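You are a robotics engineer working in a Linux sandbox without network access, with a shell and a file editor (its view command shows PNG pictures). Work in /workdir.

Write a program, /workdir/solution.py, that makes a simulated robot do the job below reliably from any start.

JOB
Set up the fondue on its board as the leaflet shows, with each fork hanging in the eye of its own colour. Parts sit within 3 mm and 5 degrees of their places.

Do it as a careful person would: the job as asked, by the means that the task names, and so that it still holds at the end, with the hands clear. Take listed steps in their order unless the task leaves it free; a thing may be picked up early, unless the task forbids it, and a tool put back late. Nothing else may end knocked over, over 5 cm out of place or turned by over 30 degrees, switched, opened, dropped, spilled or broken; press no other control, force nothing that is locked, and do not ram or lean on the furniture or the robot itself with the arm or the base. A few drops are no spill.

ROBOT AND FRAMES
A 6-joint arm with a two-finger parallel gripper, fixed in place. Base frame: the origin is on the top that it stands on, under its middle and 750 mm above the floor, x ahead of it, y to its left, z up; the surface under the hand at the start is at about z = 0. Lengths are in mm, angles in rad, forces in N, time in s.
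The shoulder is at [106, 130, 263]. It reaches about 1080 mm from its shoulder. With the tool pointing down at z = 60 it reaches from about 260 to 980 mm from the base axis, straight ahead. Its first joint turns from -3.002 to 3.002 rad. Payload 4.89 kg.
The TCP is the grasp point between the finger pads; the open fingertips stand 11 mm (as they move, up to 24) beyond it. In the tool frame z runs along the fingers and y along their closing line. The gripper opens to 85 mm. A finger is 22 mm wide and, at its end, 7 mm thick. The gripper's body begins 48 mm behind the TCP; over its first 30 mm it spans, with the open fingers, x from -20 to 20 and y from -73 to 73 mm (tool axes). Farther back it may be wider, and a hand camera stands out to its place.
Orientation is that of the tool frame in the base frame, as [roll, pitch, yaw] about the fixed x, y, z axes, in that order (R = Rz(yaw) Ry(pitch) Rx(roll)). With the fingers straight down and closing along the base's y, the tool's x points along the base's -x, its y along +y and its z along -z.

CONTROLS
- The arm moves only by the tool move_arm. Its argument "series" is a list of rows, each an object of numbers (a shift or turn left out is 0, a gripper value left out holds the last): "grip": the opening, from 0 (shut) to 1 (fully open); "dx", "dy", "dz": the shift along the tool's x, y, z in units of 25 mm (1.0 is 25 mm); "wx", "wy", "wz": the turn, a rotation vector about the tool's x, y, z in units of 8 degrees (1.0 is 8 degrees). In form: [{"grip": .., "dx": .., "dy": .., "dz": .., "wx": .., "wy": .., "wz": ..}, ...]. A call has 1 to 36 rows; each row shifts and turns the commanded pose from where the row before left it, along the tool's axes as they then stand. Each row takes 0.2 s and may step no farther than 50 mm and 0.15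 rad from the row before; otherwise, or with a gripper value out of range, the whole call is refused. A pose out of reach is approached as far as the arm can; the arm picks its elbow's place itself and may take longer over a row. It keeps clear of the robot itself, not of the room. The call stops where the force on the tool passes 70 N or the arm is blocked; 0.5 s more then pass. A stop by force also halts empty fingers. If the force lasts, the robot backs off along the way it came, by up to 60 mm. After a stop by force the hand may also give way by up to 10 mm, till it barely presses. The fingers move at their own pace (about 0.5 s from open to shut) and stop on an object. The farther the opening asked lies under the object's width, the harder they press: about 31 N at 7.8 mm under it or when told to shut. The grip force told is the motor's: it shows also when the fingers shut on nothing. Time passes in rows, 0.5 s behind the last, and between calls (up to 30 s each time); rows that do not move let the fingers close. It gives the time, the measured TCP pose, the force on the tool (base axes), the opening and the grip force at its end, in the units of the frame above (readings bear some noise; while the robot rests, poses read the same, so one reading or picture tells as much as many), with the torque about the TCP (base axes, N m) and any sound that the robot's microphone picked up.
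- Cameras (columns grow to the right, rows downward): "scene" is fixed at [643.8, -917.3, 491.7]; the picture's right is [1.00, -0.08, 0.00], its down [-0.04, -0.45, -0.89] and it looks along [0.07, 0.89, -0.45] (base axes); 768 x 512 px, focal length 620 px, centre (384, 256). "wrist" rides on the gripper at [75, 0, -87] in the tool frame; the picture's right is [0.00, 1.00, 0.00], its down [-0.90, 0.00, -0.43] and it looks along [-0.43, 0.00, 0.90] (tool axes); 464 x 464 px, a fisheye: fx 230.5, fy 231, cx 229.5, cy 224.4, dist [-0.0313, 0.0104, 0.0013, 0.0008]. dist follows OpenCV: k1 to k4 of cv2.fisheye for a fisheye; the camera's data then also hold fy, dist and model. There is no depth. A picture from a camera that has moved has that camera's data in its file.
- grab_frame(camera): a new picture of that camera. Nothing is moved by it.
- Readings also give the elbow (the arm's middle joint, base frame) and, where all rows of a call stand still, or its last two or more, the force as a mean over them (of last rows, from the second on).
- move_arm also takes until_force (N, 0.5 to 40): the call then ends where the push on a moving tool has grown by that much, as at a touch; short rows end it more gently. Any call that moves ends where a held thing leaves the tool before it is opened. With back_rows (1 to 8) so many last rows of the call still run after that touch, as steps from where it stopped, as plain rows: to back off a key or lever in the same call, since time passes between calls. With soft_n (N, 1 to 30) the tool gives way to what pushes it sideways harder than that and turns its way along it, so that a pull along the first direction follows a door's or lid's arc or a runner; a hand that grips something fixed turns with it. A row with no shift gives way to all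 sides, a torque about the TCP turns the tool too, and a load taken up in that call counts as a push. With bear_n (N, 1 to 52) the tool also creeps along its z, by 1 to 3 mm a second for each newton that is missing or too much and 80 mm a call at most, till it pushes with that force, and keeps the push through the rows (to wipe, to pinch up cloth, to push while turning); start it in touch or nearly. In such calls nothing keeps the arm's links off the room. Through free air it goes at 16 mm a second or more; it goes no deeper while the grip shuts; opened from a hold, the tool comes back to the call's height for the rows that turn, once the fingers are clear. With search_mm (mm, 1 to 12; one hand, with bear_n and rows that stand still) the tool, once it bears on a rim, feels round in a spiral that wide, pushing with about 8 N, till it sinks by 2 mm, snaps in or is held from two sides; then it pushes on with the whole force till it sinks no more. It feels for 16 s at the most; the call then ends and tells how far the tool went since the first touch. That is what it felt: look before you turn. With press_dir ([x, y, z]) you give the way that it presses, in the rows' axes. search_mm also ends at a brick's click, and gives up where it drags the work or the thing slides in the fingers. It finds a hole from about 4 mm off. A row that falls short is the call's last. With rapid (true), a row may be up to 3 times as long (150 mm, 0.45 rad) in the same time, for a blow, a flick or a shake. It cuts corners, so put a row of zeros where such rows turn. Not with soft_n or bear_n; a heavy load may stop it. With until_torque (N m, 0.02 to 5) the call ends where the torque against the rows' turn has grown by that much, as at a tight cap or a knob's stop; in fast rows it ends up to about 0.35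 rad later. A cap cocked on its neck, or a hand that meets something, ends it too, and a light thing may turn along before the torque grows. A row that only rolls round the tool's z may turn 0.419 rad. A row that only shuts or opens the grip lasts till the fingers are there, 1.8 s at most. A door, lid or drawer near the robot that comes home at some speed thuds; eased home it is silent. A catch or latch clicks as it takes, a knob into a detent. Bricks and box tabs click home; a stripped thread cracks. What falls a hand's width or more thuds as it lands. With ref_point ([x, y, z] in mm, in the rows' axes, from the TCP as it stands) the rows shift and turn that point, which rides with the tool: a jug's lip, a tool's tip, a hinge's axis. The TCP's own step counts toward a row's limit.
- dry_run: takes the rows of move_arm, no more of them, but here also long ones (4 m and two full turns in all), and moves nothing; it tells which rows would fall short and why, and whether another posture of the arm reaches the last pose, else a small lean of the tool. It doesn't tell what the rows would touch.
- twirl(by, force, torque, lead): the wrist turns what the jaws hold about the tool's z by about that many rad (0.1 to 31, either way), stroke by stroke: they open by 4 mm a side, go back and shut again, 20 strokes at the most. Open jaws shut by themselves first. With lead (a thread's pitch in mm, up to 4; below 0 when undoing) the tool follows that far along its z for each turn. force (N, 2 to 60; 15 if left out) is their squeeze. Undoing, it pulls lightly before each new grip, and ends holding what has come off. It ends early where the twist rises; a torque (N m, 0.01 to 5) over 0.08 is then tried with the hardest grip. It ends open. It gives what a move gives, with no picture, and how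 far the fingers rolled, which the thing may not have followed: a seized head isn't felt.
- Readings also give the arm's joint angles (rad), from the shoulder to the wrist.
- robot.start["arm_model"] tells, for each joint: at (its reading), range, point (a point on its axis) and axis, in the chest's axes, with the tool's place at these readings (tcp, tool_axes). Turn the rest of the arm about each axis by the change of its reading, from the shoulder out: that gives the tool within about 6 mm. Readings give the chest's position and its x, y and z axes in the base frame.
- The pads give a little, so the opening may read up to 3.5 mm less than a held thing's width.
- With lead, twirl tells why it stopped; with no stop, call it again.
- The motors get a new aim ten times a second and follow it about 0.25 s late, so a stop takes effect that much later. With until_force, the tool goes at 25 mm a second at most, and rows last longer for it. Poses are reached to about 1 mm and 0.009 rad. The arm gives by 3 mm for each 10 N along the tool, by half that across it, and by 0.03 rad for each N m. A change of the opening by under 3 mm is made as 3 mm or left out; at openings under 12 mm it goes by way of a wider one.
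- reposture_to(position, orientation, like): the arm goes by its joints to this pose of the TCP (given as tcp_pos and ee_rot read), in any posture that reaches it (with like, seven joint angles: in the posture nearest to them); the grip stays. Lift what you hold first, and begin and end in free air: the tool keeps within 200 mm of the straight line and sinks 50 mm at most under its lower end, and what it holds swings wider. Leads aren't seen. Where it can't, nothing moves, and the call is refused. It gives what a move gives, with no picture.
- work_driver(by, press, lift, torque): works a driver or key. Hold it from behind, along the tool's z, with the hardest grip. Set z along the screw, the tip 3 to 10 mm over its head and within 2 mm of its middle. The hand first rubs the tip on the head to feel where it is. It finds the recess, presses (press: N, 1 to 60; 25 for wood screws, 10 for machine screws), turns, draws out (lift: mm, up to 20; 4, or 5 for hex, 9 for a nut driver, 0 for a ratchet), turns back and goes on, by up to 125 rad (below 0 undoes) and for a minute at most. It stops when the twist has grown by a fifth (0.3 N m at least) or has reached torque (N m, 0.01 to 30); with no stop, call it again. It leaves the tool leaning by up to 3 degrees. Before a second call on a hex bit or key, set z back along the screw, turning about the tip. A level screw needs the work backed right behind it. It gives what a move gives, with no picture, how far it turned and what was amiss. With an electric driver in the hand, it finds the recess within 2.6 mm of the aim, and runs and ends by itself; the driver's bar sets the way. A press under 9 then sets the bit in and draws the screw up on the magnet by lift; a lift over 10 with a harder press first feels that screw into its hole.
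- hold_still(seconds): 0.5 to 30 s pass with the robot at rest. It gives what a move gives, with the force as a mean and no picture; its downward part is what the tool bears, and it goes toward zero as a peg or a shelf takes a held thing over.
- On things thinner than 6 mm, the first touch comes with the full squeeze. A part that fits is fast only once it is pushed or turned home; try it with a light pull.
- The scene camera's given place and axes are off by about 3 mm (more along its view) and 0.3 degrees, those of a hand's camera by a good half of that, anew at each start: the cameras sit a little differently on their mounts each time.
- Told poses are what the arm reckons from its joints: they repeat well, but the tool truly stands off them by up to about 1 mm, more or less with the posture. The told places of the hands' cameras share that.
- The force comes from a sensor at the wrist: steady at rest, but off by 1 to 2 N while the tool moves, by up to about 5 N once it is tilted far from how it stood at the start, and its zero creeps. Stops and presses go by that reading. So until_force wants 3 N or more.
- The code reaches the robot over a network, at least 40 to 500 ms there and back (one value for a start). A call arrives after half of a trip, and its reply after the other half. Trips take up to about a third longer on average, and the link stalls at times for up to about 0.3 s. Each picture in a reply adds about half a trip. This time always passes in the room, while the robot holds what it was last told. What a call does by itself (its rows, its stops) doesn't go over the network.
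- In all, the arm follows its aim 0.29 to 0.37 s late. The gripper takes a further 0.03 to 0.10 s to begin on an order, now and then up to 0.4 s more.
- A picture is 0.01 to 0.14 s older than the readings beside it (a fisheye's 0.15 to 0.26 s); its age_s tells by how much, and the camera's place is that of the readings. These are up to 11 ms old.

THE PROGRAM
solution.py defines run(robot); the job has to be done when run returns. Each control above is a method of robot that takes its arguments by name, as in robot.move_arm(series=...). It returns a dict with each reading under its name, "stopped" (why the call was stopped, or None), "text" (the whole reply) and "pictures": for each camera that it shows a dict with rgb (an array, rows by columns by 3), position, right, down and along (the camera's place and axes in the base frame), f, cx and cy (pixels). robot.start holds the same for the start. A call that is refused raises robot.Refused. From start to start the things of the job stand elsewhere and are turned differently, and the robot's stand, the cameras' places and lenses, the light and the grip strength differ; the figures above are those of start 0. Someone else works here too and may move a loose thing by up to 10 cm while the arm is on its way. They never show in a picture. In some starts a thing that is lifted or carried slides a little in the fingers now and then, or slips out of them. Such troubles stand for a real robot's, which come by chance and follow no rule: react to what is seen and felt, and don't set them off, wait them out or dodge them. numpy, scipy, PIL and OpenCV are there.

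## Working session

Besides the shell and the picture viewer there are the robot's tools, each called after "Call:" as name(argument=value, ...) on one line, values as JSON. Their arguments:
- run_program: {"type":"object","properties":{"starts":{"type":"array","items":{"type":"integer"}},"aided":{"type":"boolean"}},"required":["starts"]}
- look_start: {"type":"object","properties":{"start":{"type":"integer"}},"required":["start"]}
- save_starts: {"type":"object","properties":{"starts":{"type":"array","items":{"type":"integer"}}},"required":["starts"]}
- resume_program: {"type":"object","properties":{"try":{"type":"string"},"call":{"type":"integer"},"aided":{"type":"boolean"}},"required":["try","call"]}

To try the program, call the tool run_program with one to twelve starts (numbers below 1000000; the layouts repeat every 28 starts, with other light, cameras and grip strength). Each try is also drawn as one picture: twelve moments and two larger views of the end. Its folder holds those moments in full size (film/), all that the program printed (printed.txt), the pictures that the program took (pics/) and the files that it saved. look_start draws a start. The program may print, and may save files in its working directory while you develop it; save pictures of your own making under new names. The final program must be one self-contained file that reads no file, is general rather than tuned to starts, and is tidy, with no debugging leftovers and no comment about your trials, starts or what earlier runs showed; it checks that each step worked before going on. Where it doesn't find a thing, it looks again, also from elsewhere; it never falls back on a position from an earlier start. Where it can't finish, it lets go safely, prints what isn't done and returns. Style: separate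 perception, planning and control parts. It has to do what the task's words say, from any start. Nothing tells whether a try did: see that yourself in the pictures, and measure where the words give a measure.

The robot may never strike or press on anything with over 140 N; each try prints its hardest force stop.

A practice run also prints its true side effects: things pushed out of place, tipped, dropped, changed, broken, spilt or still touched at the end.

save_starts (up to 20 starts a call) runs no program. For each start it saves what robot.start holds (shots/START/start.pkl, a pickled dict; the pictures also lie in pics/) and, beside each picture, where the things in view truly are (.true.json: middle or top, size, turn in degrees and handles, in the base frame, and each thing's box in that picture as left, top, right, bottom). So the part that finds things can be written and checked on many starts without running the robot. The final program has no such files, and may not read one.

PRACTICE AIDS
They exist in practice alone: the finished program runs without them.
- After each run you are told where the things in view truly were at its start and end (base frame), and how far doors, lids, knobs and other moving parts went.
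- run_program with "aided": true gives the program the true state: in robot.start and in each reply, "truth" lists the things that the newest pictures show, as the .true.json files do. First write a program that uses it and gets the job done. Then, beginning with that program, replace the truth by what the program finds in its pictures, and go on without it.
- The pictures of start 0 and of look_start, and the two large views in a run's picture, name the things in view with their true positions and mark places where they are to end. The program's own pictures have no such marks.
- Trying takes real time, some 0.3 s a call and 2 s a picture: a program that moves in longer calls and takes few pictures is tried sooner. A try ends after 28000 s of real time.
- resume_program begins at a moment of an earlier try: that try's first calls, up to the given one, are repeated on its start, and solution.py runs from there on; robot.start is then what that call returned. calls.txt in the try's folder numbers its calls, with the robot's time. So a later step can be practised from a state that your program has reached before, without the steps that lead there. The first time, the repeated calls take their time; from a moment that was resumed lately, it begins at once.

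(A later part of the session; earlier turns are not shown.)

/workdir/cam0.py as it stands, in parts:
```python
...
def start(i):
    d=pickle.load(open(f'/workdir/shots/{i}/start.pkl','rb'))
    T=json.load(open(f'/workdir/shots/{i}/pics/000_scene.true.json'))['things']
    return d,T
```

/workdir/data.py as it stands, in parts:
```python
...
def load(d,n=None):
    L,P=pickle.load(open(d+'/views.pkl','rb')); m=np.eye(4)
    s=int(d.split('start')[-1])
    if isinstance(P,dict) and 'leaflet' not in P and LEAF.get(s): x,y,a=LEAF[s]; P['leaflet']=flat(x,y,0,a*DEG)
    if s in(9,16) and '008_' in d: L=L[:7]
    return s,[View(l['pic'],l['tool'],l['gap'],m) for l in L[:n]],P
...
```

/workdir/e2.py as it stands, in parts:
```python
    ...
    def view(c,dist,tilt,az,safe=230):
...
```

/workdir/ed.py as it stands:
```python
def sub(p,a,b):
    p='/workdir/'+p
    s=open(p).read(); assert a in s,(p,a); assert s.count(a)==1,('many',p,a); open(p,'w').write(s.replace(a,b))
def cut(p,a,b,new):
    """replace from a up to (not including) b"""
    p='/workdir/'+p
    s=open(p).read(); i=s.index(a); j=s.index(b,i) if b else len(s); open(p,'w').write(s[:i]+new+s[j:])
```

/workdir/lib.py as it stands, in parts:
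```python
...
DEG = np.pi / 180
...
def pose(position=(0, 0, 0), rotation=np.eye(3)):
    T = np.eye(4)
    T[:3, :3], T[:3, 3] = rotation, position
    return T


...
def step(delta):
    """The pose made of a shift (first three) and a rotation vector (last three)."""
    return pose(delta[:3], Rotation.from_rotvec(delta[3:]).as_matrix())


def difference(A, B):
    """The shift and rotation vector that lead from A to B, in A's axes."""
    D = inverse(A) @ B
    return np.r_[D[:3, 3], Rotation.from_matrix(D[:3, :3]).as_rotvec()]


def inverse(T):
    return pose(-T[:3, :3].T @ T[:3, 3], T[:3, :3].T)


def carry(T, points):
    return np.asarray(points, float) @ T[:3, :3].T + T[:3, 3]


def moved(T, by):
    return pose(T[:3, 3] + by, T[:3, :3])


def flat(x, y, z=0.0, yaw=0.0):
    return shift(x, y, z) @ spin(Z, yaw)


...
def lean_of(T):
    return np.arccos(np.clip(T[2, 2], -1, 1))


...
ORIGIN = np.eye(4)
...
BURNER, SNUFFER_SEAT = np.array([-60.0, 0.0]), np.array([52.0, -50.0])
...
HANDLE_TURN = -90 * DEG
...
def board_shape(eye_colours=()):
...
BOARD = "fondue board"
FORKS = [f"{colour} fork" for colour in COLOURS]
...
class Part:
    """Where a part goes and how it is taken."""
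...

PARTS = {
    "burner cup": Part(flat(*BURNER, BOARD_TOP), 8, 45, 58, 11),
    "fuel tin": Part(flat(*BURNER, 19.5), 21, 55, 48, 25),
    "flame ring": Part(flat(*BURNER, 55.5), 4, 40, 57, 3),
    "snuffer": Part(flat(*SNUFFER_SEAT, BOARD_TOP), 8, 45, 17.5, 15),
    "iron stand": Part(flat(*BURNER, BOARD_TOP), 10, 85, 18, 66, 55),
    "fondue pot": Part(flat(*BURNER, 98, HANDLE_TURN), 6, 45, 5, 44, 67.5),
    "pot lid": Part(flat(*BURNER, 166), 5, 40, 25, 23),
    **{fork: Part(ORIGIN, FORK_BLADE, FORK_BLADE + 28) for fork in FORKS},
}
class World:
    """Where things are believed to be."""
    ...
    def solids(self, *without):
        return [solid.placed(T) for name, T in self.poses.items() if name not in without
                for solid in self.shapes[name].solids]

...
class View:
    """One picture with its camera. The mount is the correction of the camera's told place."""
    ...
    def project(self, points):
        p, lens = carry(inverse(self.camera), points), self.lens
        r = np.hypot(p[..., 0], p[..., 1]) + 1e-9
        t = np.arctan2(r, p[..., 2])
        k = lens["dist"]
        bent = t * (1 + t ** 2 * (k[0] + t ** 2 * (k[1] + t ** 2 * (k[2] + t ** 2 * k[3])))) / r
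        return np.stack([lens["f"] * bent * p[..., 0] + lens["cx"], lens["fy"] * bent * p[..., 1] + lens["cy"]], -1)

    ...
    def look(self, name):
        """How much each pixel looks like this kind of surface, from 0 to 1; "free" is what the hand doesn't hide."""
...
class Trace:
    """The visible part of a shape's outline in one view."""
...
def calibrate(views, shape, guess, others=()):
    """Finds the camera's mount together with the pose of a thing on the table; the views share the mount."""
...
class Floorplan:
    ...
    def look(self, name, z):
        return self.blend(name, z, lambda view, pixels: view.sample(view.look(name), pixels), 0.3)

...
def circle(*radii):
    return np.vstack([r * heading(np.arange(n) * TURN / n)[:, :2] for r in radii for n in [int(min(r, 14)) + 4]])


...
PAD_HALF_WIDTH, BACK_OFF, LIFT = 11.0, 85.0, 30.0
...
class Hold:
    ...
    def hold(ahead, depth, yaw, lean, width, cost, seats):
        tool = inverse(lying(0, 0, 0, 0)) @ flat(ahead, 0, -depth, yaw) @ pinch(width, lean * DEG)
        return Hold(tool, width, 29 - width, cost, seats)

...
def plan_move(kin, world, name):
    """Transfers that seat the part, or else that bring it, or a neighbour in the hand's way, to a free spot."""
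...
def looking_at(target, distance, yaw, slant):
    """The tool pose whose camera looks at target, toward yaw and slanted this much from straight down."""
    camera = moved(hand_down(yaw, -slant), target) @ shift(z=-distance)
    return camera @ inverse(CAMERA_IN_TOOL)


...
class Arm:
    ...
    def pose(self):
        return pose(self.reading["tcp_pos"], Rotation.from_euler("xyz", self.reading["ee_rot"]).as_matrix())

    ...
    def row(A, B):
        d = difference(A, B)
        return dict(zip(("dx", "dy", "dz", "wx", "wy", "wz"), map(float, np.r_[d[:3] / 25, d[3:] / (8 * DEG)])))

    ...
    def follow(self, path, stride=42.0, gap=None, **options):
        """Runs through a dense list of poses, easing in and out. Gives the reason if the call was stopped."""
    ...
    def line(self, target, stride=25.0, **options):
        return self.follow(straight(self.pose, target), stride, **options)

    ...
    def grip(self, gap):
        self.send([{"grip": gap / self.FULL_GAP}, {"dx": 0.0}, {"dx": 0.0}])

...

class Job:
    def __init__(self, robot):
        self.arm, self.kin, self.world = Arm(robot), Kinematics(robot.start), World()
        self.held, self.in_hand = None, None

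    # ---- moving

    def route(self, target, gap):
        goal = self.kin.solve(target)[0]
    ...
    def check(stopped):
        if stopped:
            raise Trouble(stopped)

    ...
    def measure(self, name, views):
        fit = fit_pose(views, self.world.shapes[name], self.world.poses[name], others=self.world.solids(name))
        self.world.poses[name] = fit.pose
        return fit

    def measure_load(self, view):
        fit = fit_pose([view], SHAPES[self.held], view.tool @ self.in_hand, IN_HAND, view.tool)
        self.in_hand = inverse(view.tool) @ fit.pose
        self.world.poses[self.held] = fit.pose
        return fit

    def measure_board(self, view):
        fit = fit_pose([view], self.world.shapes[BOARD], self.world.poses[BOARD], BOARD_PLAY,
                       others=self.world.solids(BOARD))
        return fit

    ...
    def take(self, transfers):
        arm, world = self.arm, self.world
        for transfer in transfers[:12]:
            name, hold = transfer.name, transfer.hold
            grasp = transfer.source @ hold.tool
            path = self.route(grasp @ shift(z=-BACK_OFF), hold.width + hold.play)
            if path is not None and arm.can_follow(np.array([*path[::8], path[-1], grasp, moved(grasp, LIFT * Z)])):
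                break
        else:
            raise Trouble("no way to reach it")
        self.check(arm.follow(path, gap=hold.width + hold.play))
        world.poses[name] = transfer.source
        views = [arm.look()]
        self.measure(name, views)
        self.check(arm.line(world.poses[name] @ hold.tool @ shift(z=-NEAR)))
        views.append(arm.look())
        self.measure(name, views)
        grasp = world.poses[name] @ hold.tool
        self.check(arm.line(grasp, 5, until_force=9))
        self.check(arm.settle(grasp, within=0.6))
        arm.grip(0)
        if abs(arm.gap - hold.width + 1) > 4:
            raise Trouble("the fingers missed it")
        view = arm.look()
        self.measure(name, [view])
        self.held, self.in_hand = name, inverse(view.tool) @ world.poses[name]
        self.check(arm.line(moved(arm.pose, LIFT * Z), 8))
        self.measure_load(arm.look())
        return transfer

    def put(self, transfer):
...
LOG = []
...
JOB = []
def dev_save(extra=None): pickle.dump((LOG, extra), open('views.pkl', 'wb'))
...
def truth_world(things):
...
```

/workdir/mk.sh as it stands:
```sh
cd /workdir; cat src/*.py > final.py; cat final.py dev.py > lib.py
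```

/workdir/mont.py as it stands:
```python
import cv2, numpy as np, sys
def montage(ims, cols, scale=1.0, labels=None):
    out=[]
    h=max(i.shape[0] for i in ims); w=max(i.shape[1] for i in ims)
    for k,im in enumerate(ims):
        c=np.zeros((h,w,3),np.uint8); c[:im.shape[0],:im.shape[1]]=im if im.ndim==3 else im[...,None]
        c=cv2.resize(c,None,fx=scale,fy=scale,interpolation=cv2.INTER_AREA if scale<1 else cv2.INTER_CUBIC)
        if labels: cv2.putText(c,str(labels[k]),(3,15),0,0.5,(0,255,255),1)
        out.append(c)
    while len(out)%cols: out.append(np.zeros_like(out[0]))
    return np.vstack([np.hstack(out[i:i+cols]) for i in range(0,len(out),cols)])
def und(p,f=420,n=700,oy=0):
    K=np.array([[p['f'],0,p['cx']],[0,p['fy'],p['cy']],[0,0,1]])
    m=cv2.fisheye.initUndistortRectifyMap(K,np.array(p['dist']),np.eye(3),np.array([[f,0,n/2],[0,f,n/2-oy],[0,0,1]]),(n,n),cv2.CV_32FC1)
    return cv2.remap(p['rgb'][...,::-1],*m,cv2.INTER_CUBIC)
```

Call:
run_program(starts=[25], aided=true)

```text
start 25: the program crashed; ended at 32 s after 13 calls; force stops 0; side effects: none; picture: runs/009_start25/film.png
truly, at the start (base frame, mm): fondue board middle [658.0, 11.0, 68.0], turned -135.0 degrees; burner cup middle [1076.0, 234.0, 12.0], turned 0.0 degrees; fuel tin middle [686.0, -219.0, 20.0], turned -137.0 degrees; flame ring middle [764.0, -100.0, 8.0], turned -100.0 degrees; snuffer middle [870.0, -25.0, 16.0], turned 56.0 degrees; iron stand middle [959.0, 117.0, 43.0], turned 30.0 degrees; fondue pot middle [850.0, 263.0, 36.0], turned 130.0 degrees; pot lid middle [372.0, -98.0, 20.0], turned 18.0 degrees; fondue fork middle [543.0, -269.0, 20.0], turned -42.0 degrees; fondue fork middle [516.0, -245.0, 20.0], turned -42.0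 degrees; fondue fork middle [489.0, -221.0, 20.0], turned -42.0 degrees; fondue fork middle [463.0, -197.0, 20.0], turned -42.0 degrees; leaflet middle [477.0, 303.0, 133.0], turned 35.0 degrees; fork rest middle [501.0, -234.0, 12.0], turned -132.0 degrees
truly, at the end (base frame, mm): fondue board middle [658.0, 11.0, 68.0], turned -135.0 degrees; burner cup middle [1076.0, 234.0, 12.0], turned 0.0 degrees; fuel tin middle [686.0, -219.0, 20.0], turned -137.0 degrees; flame ring middle [764.0, -100.0, 8.0], turned -100.0 degrees; snuffer middle [870.0, -25.0, 16.0], turned 56.0 degrees; iron stand middle [959.0, 117.0, 43.0], turned 30.0 degrees; fondue pot middle [850.0, 263.0, 36.0], turned 130.0 degrees; pot lid middle [372.0, -98.0, 20.0], turned 18.0 degrees; fondue fork middle [543.0, -269.0, 20.0], turned -42.0 degrees; fondue fork middle [516.0, -245.0, 20.0], turned -42.0 degrees; fondue fork middle [489.0, -221.0, 20.0], turned -42.0 degrees; fondue fork middle [463.0, -197.0, 20.0], turned -42.0 degrees; fork rest middle [501.0, -234.0, 12.0], turned -132.0 degrees; leaflet middle [477.0, 303.0, 133.0], turned 35.0 degrees
board [658.69  11.07  -0.01] [-0.34 -2.24 -3.59 -0.   -0.    0.  ]
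Traceback (most recent call last):
  File "solution.py", line 1380, in run
    t=job.take(plan_move(job.kin,w,n)); job.put(t)
  File "solution.py", line 1272, in take
    if path is not None and arm.can_follow(np.array([*path[::8], path[-1], grasp, moved(grasp, LIFT * Z)])):
                            ~~~~~~~~~~~~~~^^^^^^^^^^^^^^^^^^^^^^^^^^^^^^^^^^^^^^^^^^^^^^^^^^^^^^^^^^^^^^^^^
  File "solution.py", line 1202, in can_follow
    return not self.robot.dry_run(series=[self.row(A, B) for A, B in zip(poses, poses[1:])])["would fall short"]
               ~~~~~~~~~~~~~~~~~~~~~~~~~~~~~~~~~~~~~~~~~~~~~~~~~~~~~~~~~~~~~~~~~~~~~~~~~~~~~^^^^^^^^^^^^^^^^^^^^
KeyError: 'would fall short'
```

```bash
cd /workdir && python - <<'EOF'
from ed import *
sub('src/f_arm.py','''            return not self.robot.dry_run(series=[self.row(A, B) for A, B in zip(poses, poses[1:])])["would fall short"]
        except self.robot.Refused:
            return False
''','''            reply = self.robot.dry_run(series=[self.row(A, B) for A, B in zip(poses, poses[1:])])
        except self.robot.Refused:
            return False
        if reply.get("would fall short"): print(reply["text"][:400])  # DEV
        return not reply.get("would fall short")
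''')
EOF
sh mk.sh; cat lib.py e5.py > solution.py; grep -h "^dry" runs/006_start10/printed.txt | cut -c1-500
```

```text
dry [250, -68, 150] {'stopped': None, 'text': "would fall short: row 4 (row 4: the arm would meet the robot's body; short by 16.0 mm and 0.0 rad; no clear posture reaches the last pose from here; it does with the tool turned by [-0.262, 0.0, 0.0] rad about the base axes)", 'would fall short': "row 4 (row 4: the arm would meet the robot's body; short by 16.0 mm and 0.0 rad; no clear posture reaches the last pose from here; it does with the tool turned by [-0.262, 0.0, 0.0] rad about the base axes
dry [210, -180, 20] {'stopped': None, 'text': "would fall short: row 5 (row 5: the arm would meet the robot's body; short by 79.0 mm and 0.0 rad; another posture of the arm reaches the last pose)", 'would fall short': "row 5 (row 5: the arm would meet the robot's body; short by 79.0 mm and 0.0 rad; another posture of the arm reaches the last pose)", 'pictures': {}}
dry [1200, 0, 100] {'stopped': None, 'text': 'would fall short: row 6, 7, 8 (row 6: joint 3 at its end (1 is at the shoulder); short by 63.0 mm and 0.0 rad; no clear posture reaches the last pose from here)', 'would fall short': 'row 6, 7, 8 (row 6: joint 3 at its end (1 is at the shoulder); short by 63.0 mm and 0.0 rad; no clear posture reaches the last pose from here)', 'pictures': {}}
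dry [250, -68, 30] {'stopped': None, 'text': 'would fall short: row 1, 2, 3, 4, 5 (row 1: joint 4 at its end (1 is at the shoulder); short by 89.0 mm and 0.0 rad; another posture of the arm reaches the last pose)', 'would fall short': 'row 1, 2, 3, 4, 5 (row 1: joint 4 at its end (1 is at the shoulder); short by 89.0 mm and 0.0 rad; another posture of the arm reaches the last pose)', 'pictures': {}}
dry [207, -82, 30] {'stopped': None, 'text': 'would fall short: row 1, 2, 3, 4, 5 (row 1: joint 4 at its end (1 is at the shoulder); short by 91.0 mm and 0.0 rad; no clear posture reaches the last pose from here; it does with the tool turned by [0.262, 0.0, 0.0] rad about the base axes)', 'would fall short': 'row 1, 2, 3, 4, 5 (row 1: joint 4 at its end (1 is at the shoulder); short by 91.0 mm and 0.0 rad; no clear posture reaches the last pose from here; it does with the tool turned by [0.262, 
dry [206, -175, 20] {'stopped': None, 'text': 'would fall short: row 1, 2, 3, 4, 5 (row 1: joint 4 at its end (1 is at the shoulder); short by 88.0 mm and 0.0 rad; another posture of the arm reaches the last pose)', 'would fall short': 'row 1, 2, 3, 4, 5 (row 1: joint 4 at its end (1 is at the shoulder); short by 88.0 mm and 0.0 rad; another posture of the arm reaches the last pose)', 'pictures': {}}
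dry [162, -234, 20] {'stopped': None, 'text': 'would fall short: row 1, 2, 3, 4, 5 (row 1: joint 4 at its end (1 is at the shoulder); short by 91.0 mm and 0.0 rad; no clear posture reaches the last pose from here; it does with the tool turned by [-0.192, 0.192, 0.0] rad about the base axes)', 'would fall short': 'row 1, 2, 3, 4, 5 (row 1: joint 4 at its end (1 is at the shoulder); short by 91.0 mm and 0.0 rad; no clear posture reaches the last pose from here; it does with the tool turned by [-0.
```

Call:
run_program(starts=[25], aided=true)

```text
start 25: the program ran to its end; ended at 404 s after 257 calls; force stops 0; side effects: none; picture: runs/010_start25/film.png
truly, at the start (base frame, mm): fondue board middle [658.0, 11.0, 68.0], turned -135.0 degrees; burner cup middle [1076.0, 234.0, 12.0], turned 0.0 degrees; fuel tin middle [686.0, -219.0, 20.0], turned -137.0 degrees; flame ring middle [764.0, -100.0, 8.0], turned -100.0 degrees; snuffer middle [870.0, -25.0, 16.0], turned 56.0 degrees; iron stand middle [959.0, 117.0, 43.0], turned 30.0 degrees; fondue pot middle [850.0, 263.0, 36.0], turned 130.0 degrees; pot lid middle [372.0, -98.0, 20.0], turned 18.0 degrees; fondue fork middle [543.0, -269.0, 20.0], turned -42.0 degrees; fondue fork middle [516.0, -245.0, 20.0], turned -42.0 degrees; fondue fork middle [489.0, -221.0, 20.0], turned -42.0 degrees; fondue fork middle [463.0, -197.0, 20.0], turned -42.0 degrees; leaflet middle [477.0, 303.0, 133.0], turned 35.0 degrees; fork rest middle [501.0, -234.0, 12.0], turned -132.0 degrees
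truly, at the end (base frame, mm): fondue board middle [658.0, 11.0, 68.0], turned -135.0 degrees; burner cup middle [702.0, 53.0, 30.0], turned -80.0 degrees; fuel tin middle [702.0, 53.0, 42.0], turned -116.0 degrees; flame ring middle [701.0, 53.0, 58.0], turned -93.0 degrees; snuffer middle [587.0, 9.0, 34.0], turned -39.0 degrees; iron stand middle [701.0, 54.0, 61.0], turned -15.0 degrees; fondue pot middle [681.0, 74.0, 133.0], turned -135.0 degrees; pot lid middle [701.0, 54.0, 182.0], turned 52.0 degrees; fondue fork middle [543.0, -268.0, 20.0], turned -42.0 degrees; fondue fork middle [546.0, -106.0, 19.0], turned 151.0 degrees; fondue fork middle [490.0, -221.0, 20.0], turned -43.0 degrees; fondue fork middle [418.0, -14.0, 7.0], turned 113.0 degrees; fork rest middle [501.0, -234.0, 12.0], turned -132.0 degrees
load 0.81/121 [ 0.2  0.3 -0.5  0.   0.1 -0.1] F-2.9 gap 19.6
   36 board 0.95/320 [ 0.4  0.1 -0.1  0.  -0.   0. ] 
   37 load 0.80/122 [ 0.1  0.1  0.1 -0.1 -0.  -0. ] F-2.3 gap 19.6
   37 board 0.94/206 [ 0.2  0.1 -0.  -0.  -0.  -0. ] 
   38 part 0.79/176 [ 0.3 -0.2  0.2 -0.  -0.  -0.7] 
iron stand landed -1.5 t 235.7
   39 part 0.45/141 [ 0.2  0.8 -0.  -0.   0.  -0.1] 
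   40 part 0.57/251 [ 0.5 -0.3 -0.1 -0.   0.   0.2] 
   41 part 0.71/74 [-0.5  0.6  0.   0.  -0.   0.8] 
   42 load 0.79/75 [-0.4  0.2  0.9  0.2 -0.5 -0.3] F-5.1 gap 6.0
   43 load 0.89/76 [-0.1 -0.1  0.7  0.2  0.3 -0.1] F-4.6 gap 6.0
   43 board 0.93/186 [-0.1 -0.  -0.   0.  -0.   0.1] 
   44 load 0.89/76 [-0.1  0.3 -0.3 -0.   0.   0.3] F-4.4 gap 6.0
   44 board 0.96/175 [-0.4  0.1 -0.   0.   0.   0.1] 
   45 part 0.74/140 [ 0.4 -0.7 -0.   0.  -0.  -0.3] 
fondue pot landed -1.9 t 276.4
   46 part 0.92/111 [-0.1  0.5 -0.  -0.  -0.  -0.2] 
   47 part 0.93/203 [-0.  -0.  -0.1 -0.  -0.  -0.6] 
   48 part 0.76/66 [ 0.5  0.6  0.1  0.  -0.   0.7] 
   49 load 0.79/65 [-0.3 -0.2 -0.2 -0.3 -0.8  0. ] F-2.3 gap 25.6
   50 load 0.71/65 [-0.1  0.2  0.2 -0.  -0.8 -0. ] F-2.0 gap 25.6
   50 board 0.93/285 [ 0.6  0.2 -0.1  0.  -0.  -0. ] 
   51 load 0.76/65 [ 0.1 -0.2 -0.2 -0.   0.7 -0. ] F-1.8 gap 25.6
   51 board 0.93/276 [ 0.2 -0.2 -0.1  0.  -0.   0. ] 
   52 part 0.92/107 [ 0.2  0.  -0.1 -0.   0.   3. ] 
pot lid landed -1.9 t 314.9
   53 part 0.96/74 [ 0.9  0.5 -0.   0.  -0.   0.1] 
   54 part 0.91/135 [-0.3 -0.3 -0.   0.  -0.   0. ] 
   55 part 0.59/46 [-0.3 -0.8  0.  -0.   0.   0. ] 
   56 load 0.57/52 [ 0.1 -0.2  0.5  0.1 -0.8 -0. ] F-0.6 gap 14.0
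   57 load 0.61/55 [-0.3  0.1  0.2  0.3 -1.4 -0.6] F1.4 gap 14.0
   57 board 0.86/144 [ 0.1 -0.5  0.   0.  -0.   0.1] 
   58 load 0.64/56 [ 0.2  0.1  0.2  0.  -0.5 -0.1] F1.9 gap 14.0
   58 board 0.82/150 [ 0.2 -0.3  0.   0.  -0.   0.1] 
   59 part 0.10/88 [ 0.3 -3.5  0.   0.   0.   0.2] 
red fork landed 111.0 t 357.3
   60 part 0.94/76 [ 0.1  0.2 -0.   0.  -0.   1.3] 
   61 part 0.90/138 [ 0. -0. -0.  0. -0.  0.] 
   62 part 0.56/46 [-1.1  0.1 -0.  -0.   0.  -0.6] 
   63 load 0.68/52 [ 0.7  0.4 -0.7 -0.1  1.  -0.3] F-0.4 gap 13.6
   64 load 0.55/52 [-0.6  1.   1.6 -0.3 -2.7 -0.4] F-0.6 gap 13.6
   64 board 0.71/361 [-0.3  0.5  0.  -0.  -0.   0. ] 
   65 load 0.58/52 [-0.6  0.1  1.9  0.2 -1.7 -0.3] F0.1 gap 13.6
   65 board 0.72/378 [-0.2  0.4  0.  -0.  -0.   0. ] 
   66 part 0.14/88 [ -4.4 -11.2   0.   -0.   -0.   -0.6] 
yellow fork landed 110.3 t 403.5
```

```bash
cd /workdir && head -42 runs/010_start25/printed.txt; ls runs/010_start25 runs/010_start25/film
```

```text
board [658.71  11.05  -0.01] [-0.22 -2.21 -3.67 -0.   -0.    0.  ]
   4 part 0.48/159 [ 0.2  0.3  0.  -0.  -0.   0. ] 
   5 part 0.57/334 [-0.1  0.1  0.1 -0.   0.   0.1] 
   6 part 0.54/93 [ 0.5  0.1  0.   0.   0.  -0. ] 
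   7 load 0.64/92 [-0.3  0.1 -0.7  0.3 -1.7  0.2] F-0.8 gap 57.6
   8 load 0.79/92 [ 2.7  0.2  1.  -0.3  8.9 -0.1] F0.8 gap 57.6
   8 board 0.62/279 [-0.3 -0.1  0.   0.   0.   0.1] 
   9 load 0.63/92 [ 0.2  0.4  0.  -0.2  0.7 -0. ] F0.3 gap 57.6
   9 board 0.82/265 [-0.4 -0.2  0.1 -0.   0.  -0. ] 
   10 part 0.55/175 [-0.7 -0.  -0.  -0.   0.  -1.2] 
burner cup landed 5.9 t 70.9
   11 part 0.48/115 [-0.6  0.9 -0.   0.   0.  -0.1] 
   12 part 0.53/230 [ 0.7 -0.2 -0.   0.   0.  -0.1] 
   13 part 0.61/66 [ 0.8  0.5 -0.   0.   0.  -0.2] 
   14 load 0.68/67 [-0.2  0.3  1.7 -0.3  0.9  0. ] F-1.3 gap 48.0
   15 load 0.93/67 [ 0.9 -0.2 -0.6  0.3  0.7 -0. ] F-0.6 gap 48.0
   15 board 0.96/334 [ 0.2 -0.1 -0.   0.  -0.   0. ] 
   16 load 0.80/69 [ 0.3  0.3  0.1 -0.1  0.6 -0. ] F-0.4 gap 48.0
   16 board 0.96/315 [ 0.2  0.2  0.1  0.  -0.   0.1] 
   17 part 0.77/105 [ 0.6 -0.  -0.  -0.  -0.  -0.6] 
fuel tin landed 1.8 t 117.5
   18 part 0.45/84 [ 0.5  1.  -0.   0.  -0.   0. ] 
   19 part 0.56/166 [-0.5  0.1 -0.1  0.   0.   0.1] 
   20 part 0.81/48 [ 0.2  0.5 -0.   0.  -0.  -0.1] 
   21 load 0.75/48 [-0.3  0.1  1.   0.1 -1.3  0. ] F-0.8 gap 56.8
   22 load 0.88/50 [-0.1 -0.1 -0.5 -0.3  0.7 -0. ] F-0.1 gap 56.8
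   22 board 0.97/328 [ 0. -0. -0.  0. -0.  0.] 
   23 load 0.83/48 [ 0.4  0.2 -0.4 -0.1  1.1  0. ] F0.1 gap 56.8
   23 board 0.95/312 [ 0.1  0.1  0.1  0.  -0.   0. ] 
   24 part 0.45/84 [ 0.4  0.1 -0.  -0.  -0.   0.1] 
flame ring landed -5.8 t 153.2
   25 part 0.58/64 [-0.2  0.8 -0.  -0.   0.   8.9] 
   26 part 0.65/125 [ 0.1 -0.1 -0.  -0.   0.  23.5] 
   27 part 0.95/17 [ 1.5  1.2 -0.  -0.  -0.   3.9] 
   28 load 0.95/17 [-0.7 -0.1  0.6  0.1 -0.9 -0. ] F-0.9 gap 18.0
   29 load 0.69/14 [ 1.5 -0.7  0.7  0.4  0.9  0. ] F0.1 gap 18.0
   29 board 0.94/282 [ 0.2  0.1  0.2  0.  -0.   0. ] 
   30 load 0.57/14 [-0.3 -0.5  0.4  0.3 -0.6  0. ] F-0.0 gap 18.0
   30 board 0.95/227 [ 0.2 -0.1  0.2  0.  -0.   0. ] 
   31 part 0.97/64 [ 0.1 -0.1  0.  -0.  -0.  -3.5] 
snuffer landed 0.5 t 196.5
   32 part 0.83/183 [ 0.4  0.6 -0.1 -0.  -0.  -0.8] 
runs/010_start25:
calls.txt
film
film.png
pics
printed.txt
solution.py
views.pkl

runs/010_start25/film:
00_0s.png
01_31s.png
02_51s.png
03_77s.png
04_95s.png
05_121s.png
06_148s.png
07_187s.png
08_222s.png
09_275s.png
10_324s.png
11_404s.png
```

View /workdir/runs/010_start25/film.png

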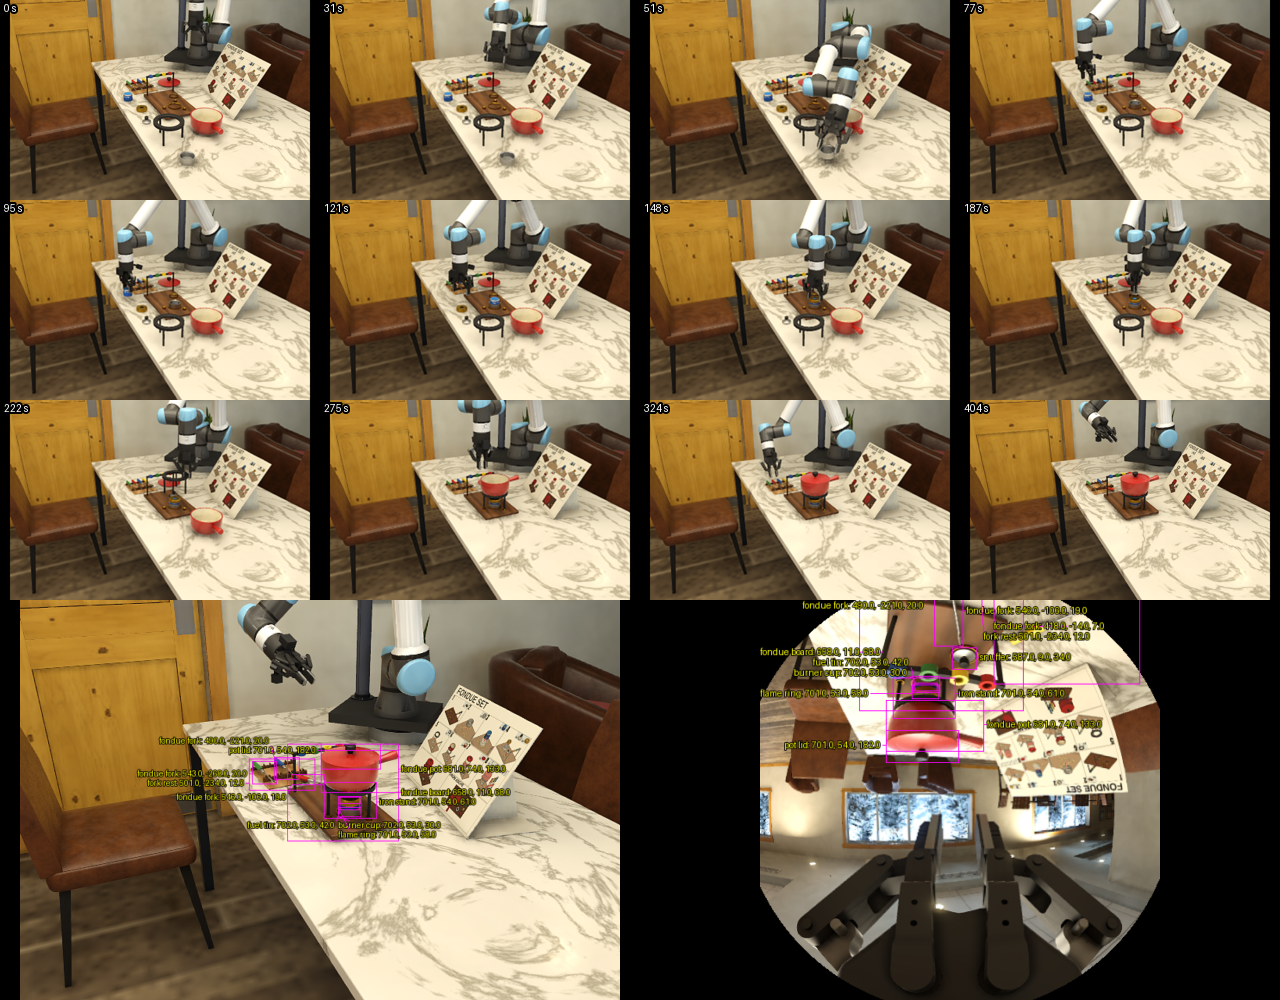

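```bash
cd /workdir && cat > ov.py <<'EOF'
from lib import *
from mont import montage
EC=['red','yellow','green','blue']
def views(d):
    L,extra=pickle.load(open(f'/workdir/runs/{d}/views.pkl','rb'))
    return L,[View(l['pic'],l['tool'],l['gap'],L[-1]['mount'].copy()) for l in L]
def overlay(v,items,centre=None,half=110,scale=3):
    """items: (shape,T,others)"""
    tr=[Trace(v,*it) for it in items]
    if centre is None: c=(tr[0].pixels.max(0)+tr[0].pixels.min(0))/2 if len(tr[0]) else np.array([230,230])
    else: c=v.project(np.array(centre,float))
    x0,y0=np.clip(c-half,0,464-2*half).astype(int)
    im=cv2.resize(np.ascontiguousarray(v.rgb[y0:y0+2*half,x0:x0+2*half,::-1]).astype(np.uint8),None,fx=scale,fy=scale,interpolation=cv2.INTER_CUBIC)
    for t,col in zip(tr,[(255,0,255),(255,255,0),(0,255,0),(0,0,255)]*4):
        for p in t.pixels:
            q=(p-(x0,y0)+0.5)*scale-0.5; cv2.circle(im,(int(q[0]*16),int(q[1]*16)),16,col,-1,cv2.LINE_AA,4)
    return im
def world_of(l):
    w=World(); w.eye_colours=EC; w.shapes[BOARD]=board_shape(EC); w.poses=dict(l['world']); return w
if __name__=='__main__':
    import sys
    L,V=views(sys.argv[1]); ims=[]; lab=[]
    half=int(sys.argv[2]); scale=500/(2*half)
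    for a in sys.argv[3:]:
        i=int(a.split(':')[0]); nxt=L[min(i+1,len(L)-1)]; w=world_of(nxt); l=L[i]
        n=[k for k in w.poses if a.split(':')[1] in k][0] if ':' in a else l['held']
        T=l['tool']@nxt['in_hand'] if l['held']==n and nxt['held']==n else w.poses[n]
        w.poses[n]=T
        ims.append(overlay(V[i],[(w.shapes[n],T,w.solids(n)),(w.shapes[BOARD],w.poses[BOARD],w.solids(BOARD))],half=half,scale=scale)); lab.append(a)
    cv2.imwrite('v/a.png',montage(ims,3,1.0,lab))
EOF
python ov.py 010_start25 110 5:cup 6:cup 7 8 9 10:cup 55:red 57 58
```

```text
(no output)
```

View /workdir/v/a.png

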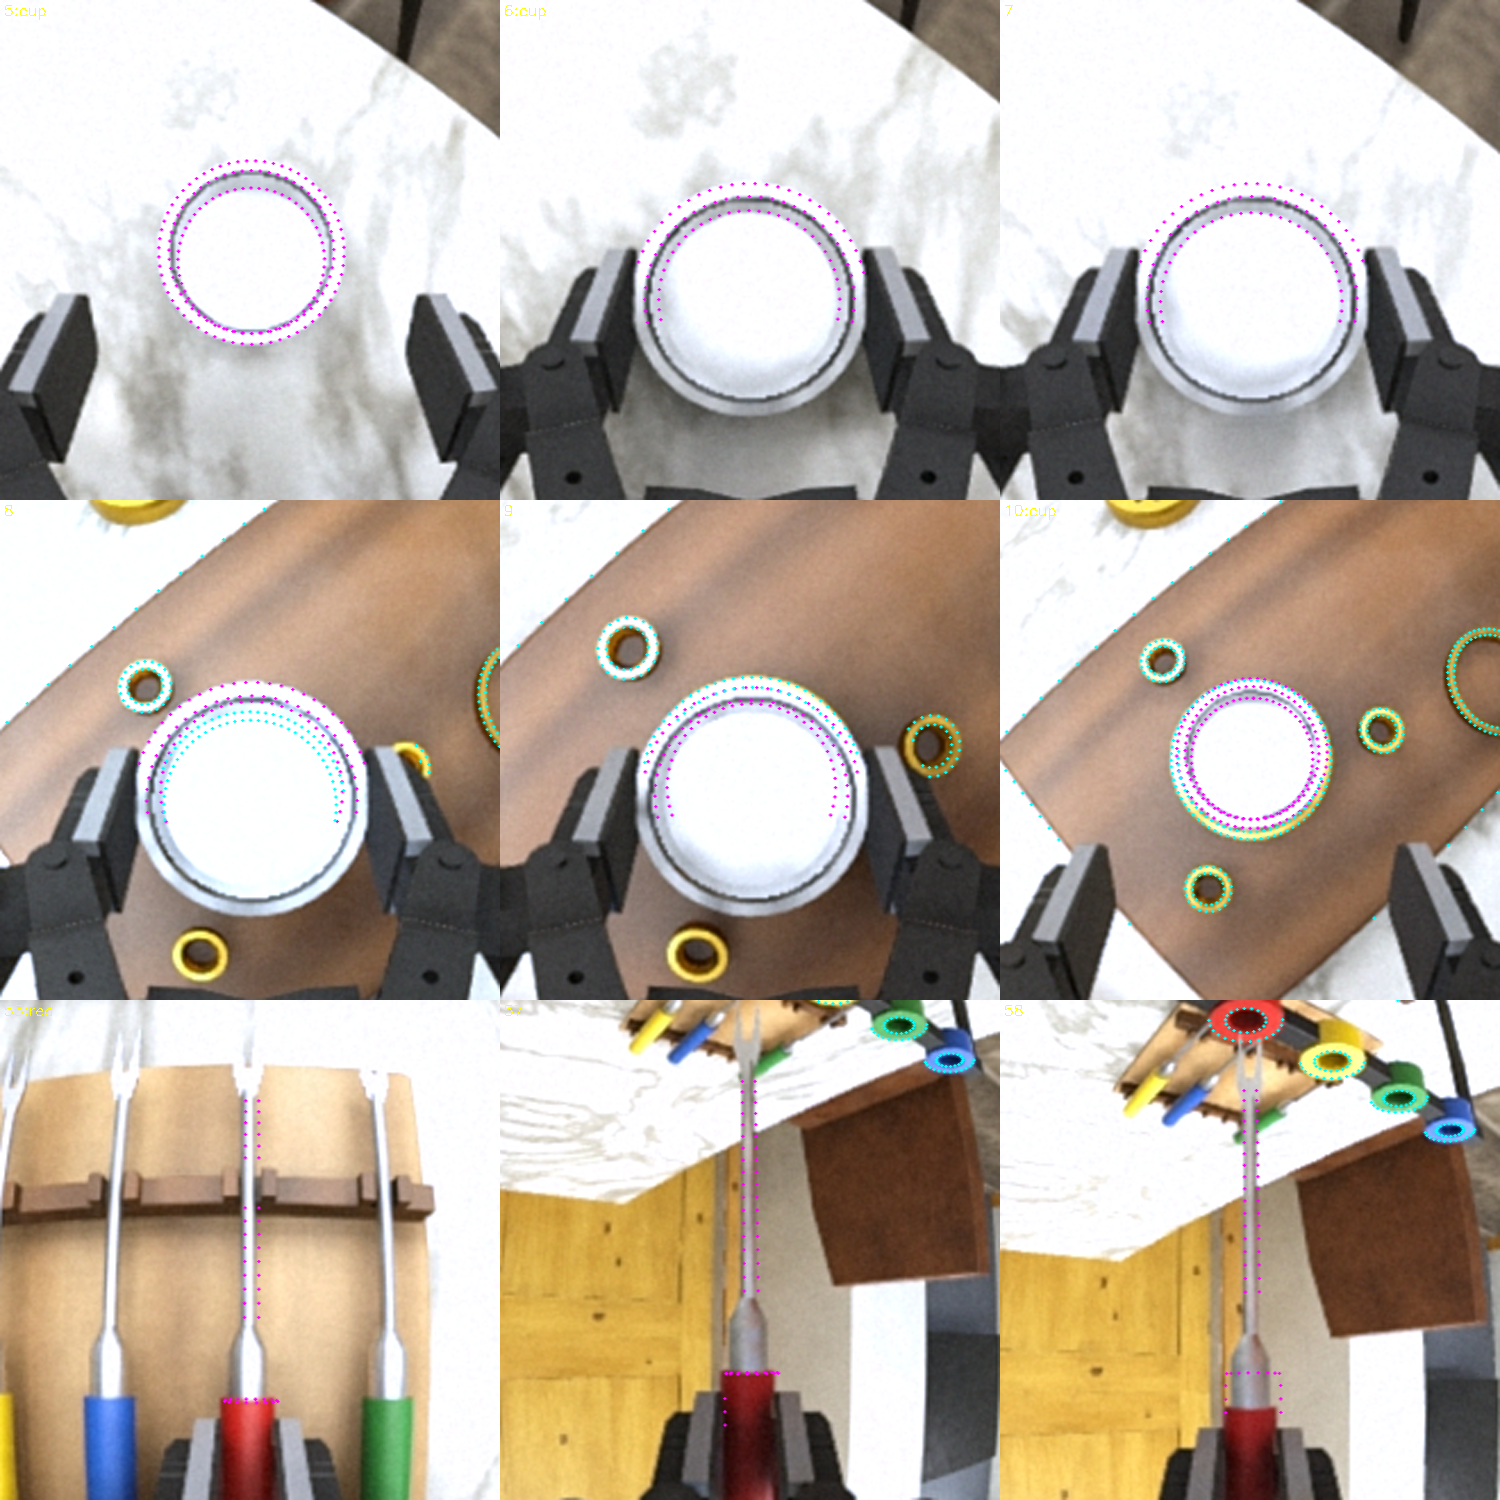

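```bash
cd /workdir && python - <<'EOF'
from ed import *
cut('src/c0_world.py','PARTS = {','    **{fork','''PARTS = {
    "burner cup": Part(flat(*BURNER, 18), 7, 45, 58, 11),
    "fuel tin": Part(flat(*BURNER, 22), 20, 55, 48, 25),
    "flame ring": Part(flat(*BURNER, 50), 12, 48, 57, 3),
    "snuffer": Part(flat(*SNUFFER_SEAT, 18), 7, 45, 18, 15),
    "iron stand": Part(flat(*BURNER, 18), 9, 85, 19.4, 66, 54.3),
    "fondue pot": Part(flat(*BURNER, 97, HANDLE_TURN), 7, 45, 6, 44, 67),
    "pot lid": Part(flat(*BURNER, 162.5), 7, 42, 25.5, 23),
''')
sub('src/g_job.py','''        self.in_hand = inverse(view.tool) @ fit.pose
        self.world.poses[self.held] = fit.pose
''','''        self.world.poses[self.held] = view.tool @ self.in_hand
''')
cut('src/g_job.py','''        view = arm.look()
        self.measure(name, [view])''','        self.check(arm.line(moved(arm.pose, LIFT','''        view = arm.look()
        self.held, self.in_hand = name, centred(inverse(view.tool) @ world.poses[name], hold)
''')
sub('src/g_job.py','class Job:','''def centred(in_hand, hold):
    """The part's pose in the tool frame once the pads have squared it up between them."""
    return step(difference(ORIGIN, in_hand @ hold.tool) * (1, 0, 1, 0, 1, 0)) @ inverse(hold.tool)


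class Job:''')
EOF
cat > e5.py <<'EOF'
def true_pose(name, near):
    T=LOG[-1]['truth'] or []
    c=[t for t in T if t['name']==('fondue fork' if name in FORKS else name)]
    if not c: return None
    return min(c,key=lambda t:np.linalg.norm(np.array(t['centre'])-near))
MID={'burner cup':(0,0,12),'fuel tin':(0,0,20),'flame ring':(0,0,8),'snuffer':(0,0,15.5),'iron stand':(0,0,43),'fondue pot':(30.5,0,36),'pot lid':(0,0,19.5),**{f:(0,0,-22) for f in FORKS},BOARD:(0,0,67.5)}
def versus(name,T):
    m=carry(T,MID[name]); t=true_pose(name,m)
    if t is None: return None,None
    return np.array(t['centre'])-m, t['tilt']-lean_of(T)/DEG
def traced(name):
    f=getattr(Job,name)
    def g(self,*a):
        r=f(self,*a); n=a[0] if name=='measure' else self.held if name=='measure_load' else BOARD
        e,tilt=versus(n,self.world.poses[n])
        if e is not None and (np.abs(e).max()>1.7 or abs(tilt)>1.6):
            print(f'   {len(LOG)-1} {n} {name[8:]} {r.support:.2f}/{r.points} true-est',np.round(e,1),'tool',np.round(e@self.arm.pose[:3,:3],1),f'tilt {tilt:.0f} gap {self.arm.gap}')
        return r
    setattr(Job,name,g)
for n in ('measure','measure_load','measure_board'): traced(n)
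def run(robot):
    job=Job(robot); JOB.append(job); arm=job.arm
    job.world=w=truth_world(robot.start['truth']); out=[]
    try:
        B=w.poses[BOARD]; az=np.arctan2(B[1,3],B[0,3]-60); V=[]
        for x,dy,sl,dist in [(-30,0,0,270),(50,-100,25,280),(50,100,25,280),(20,0,42,330)]:
            path=job.route(looking_at(carry(B,(x,0,20)),dist,az+dy*DEG,sl*DEG),85)
            if path is not None: job.check(arm.follow(path)); V.append(arm.look())
        w.poses[BOARD]=calibrate(V,w.shapes[BOARD],B,w.solids(BOARD))
        for n in list(PARTS):
          try:
            while n not in w.seated:
                t=job.take(plan_move(job.kin,w,n)); job.put(t)
                out.append(f"{t.name.split()[0 if n in FORKS else -1]} {job.landed:.1f}")
          except Trouble as e:
            print(n,'TROUBLE',len(LOG),e,arm.gap,arm.reading['text'][-200:] if arm.reading['stopped'] else ''); arm.look(); arm.grip(min(arm.gap+15,85)); job.held=None; arm.line(moved(arm.pose,60*Z)); arm.look()
        print(' '.join(out))
    finally: dev_save()
EOF
sh mk.sh; cat lib.py e5.py > solution.py; python -c "import solution"
```

```text
(no output)
```

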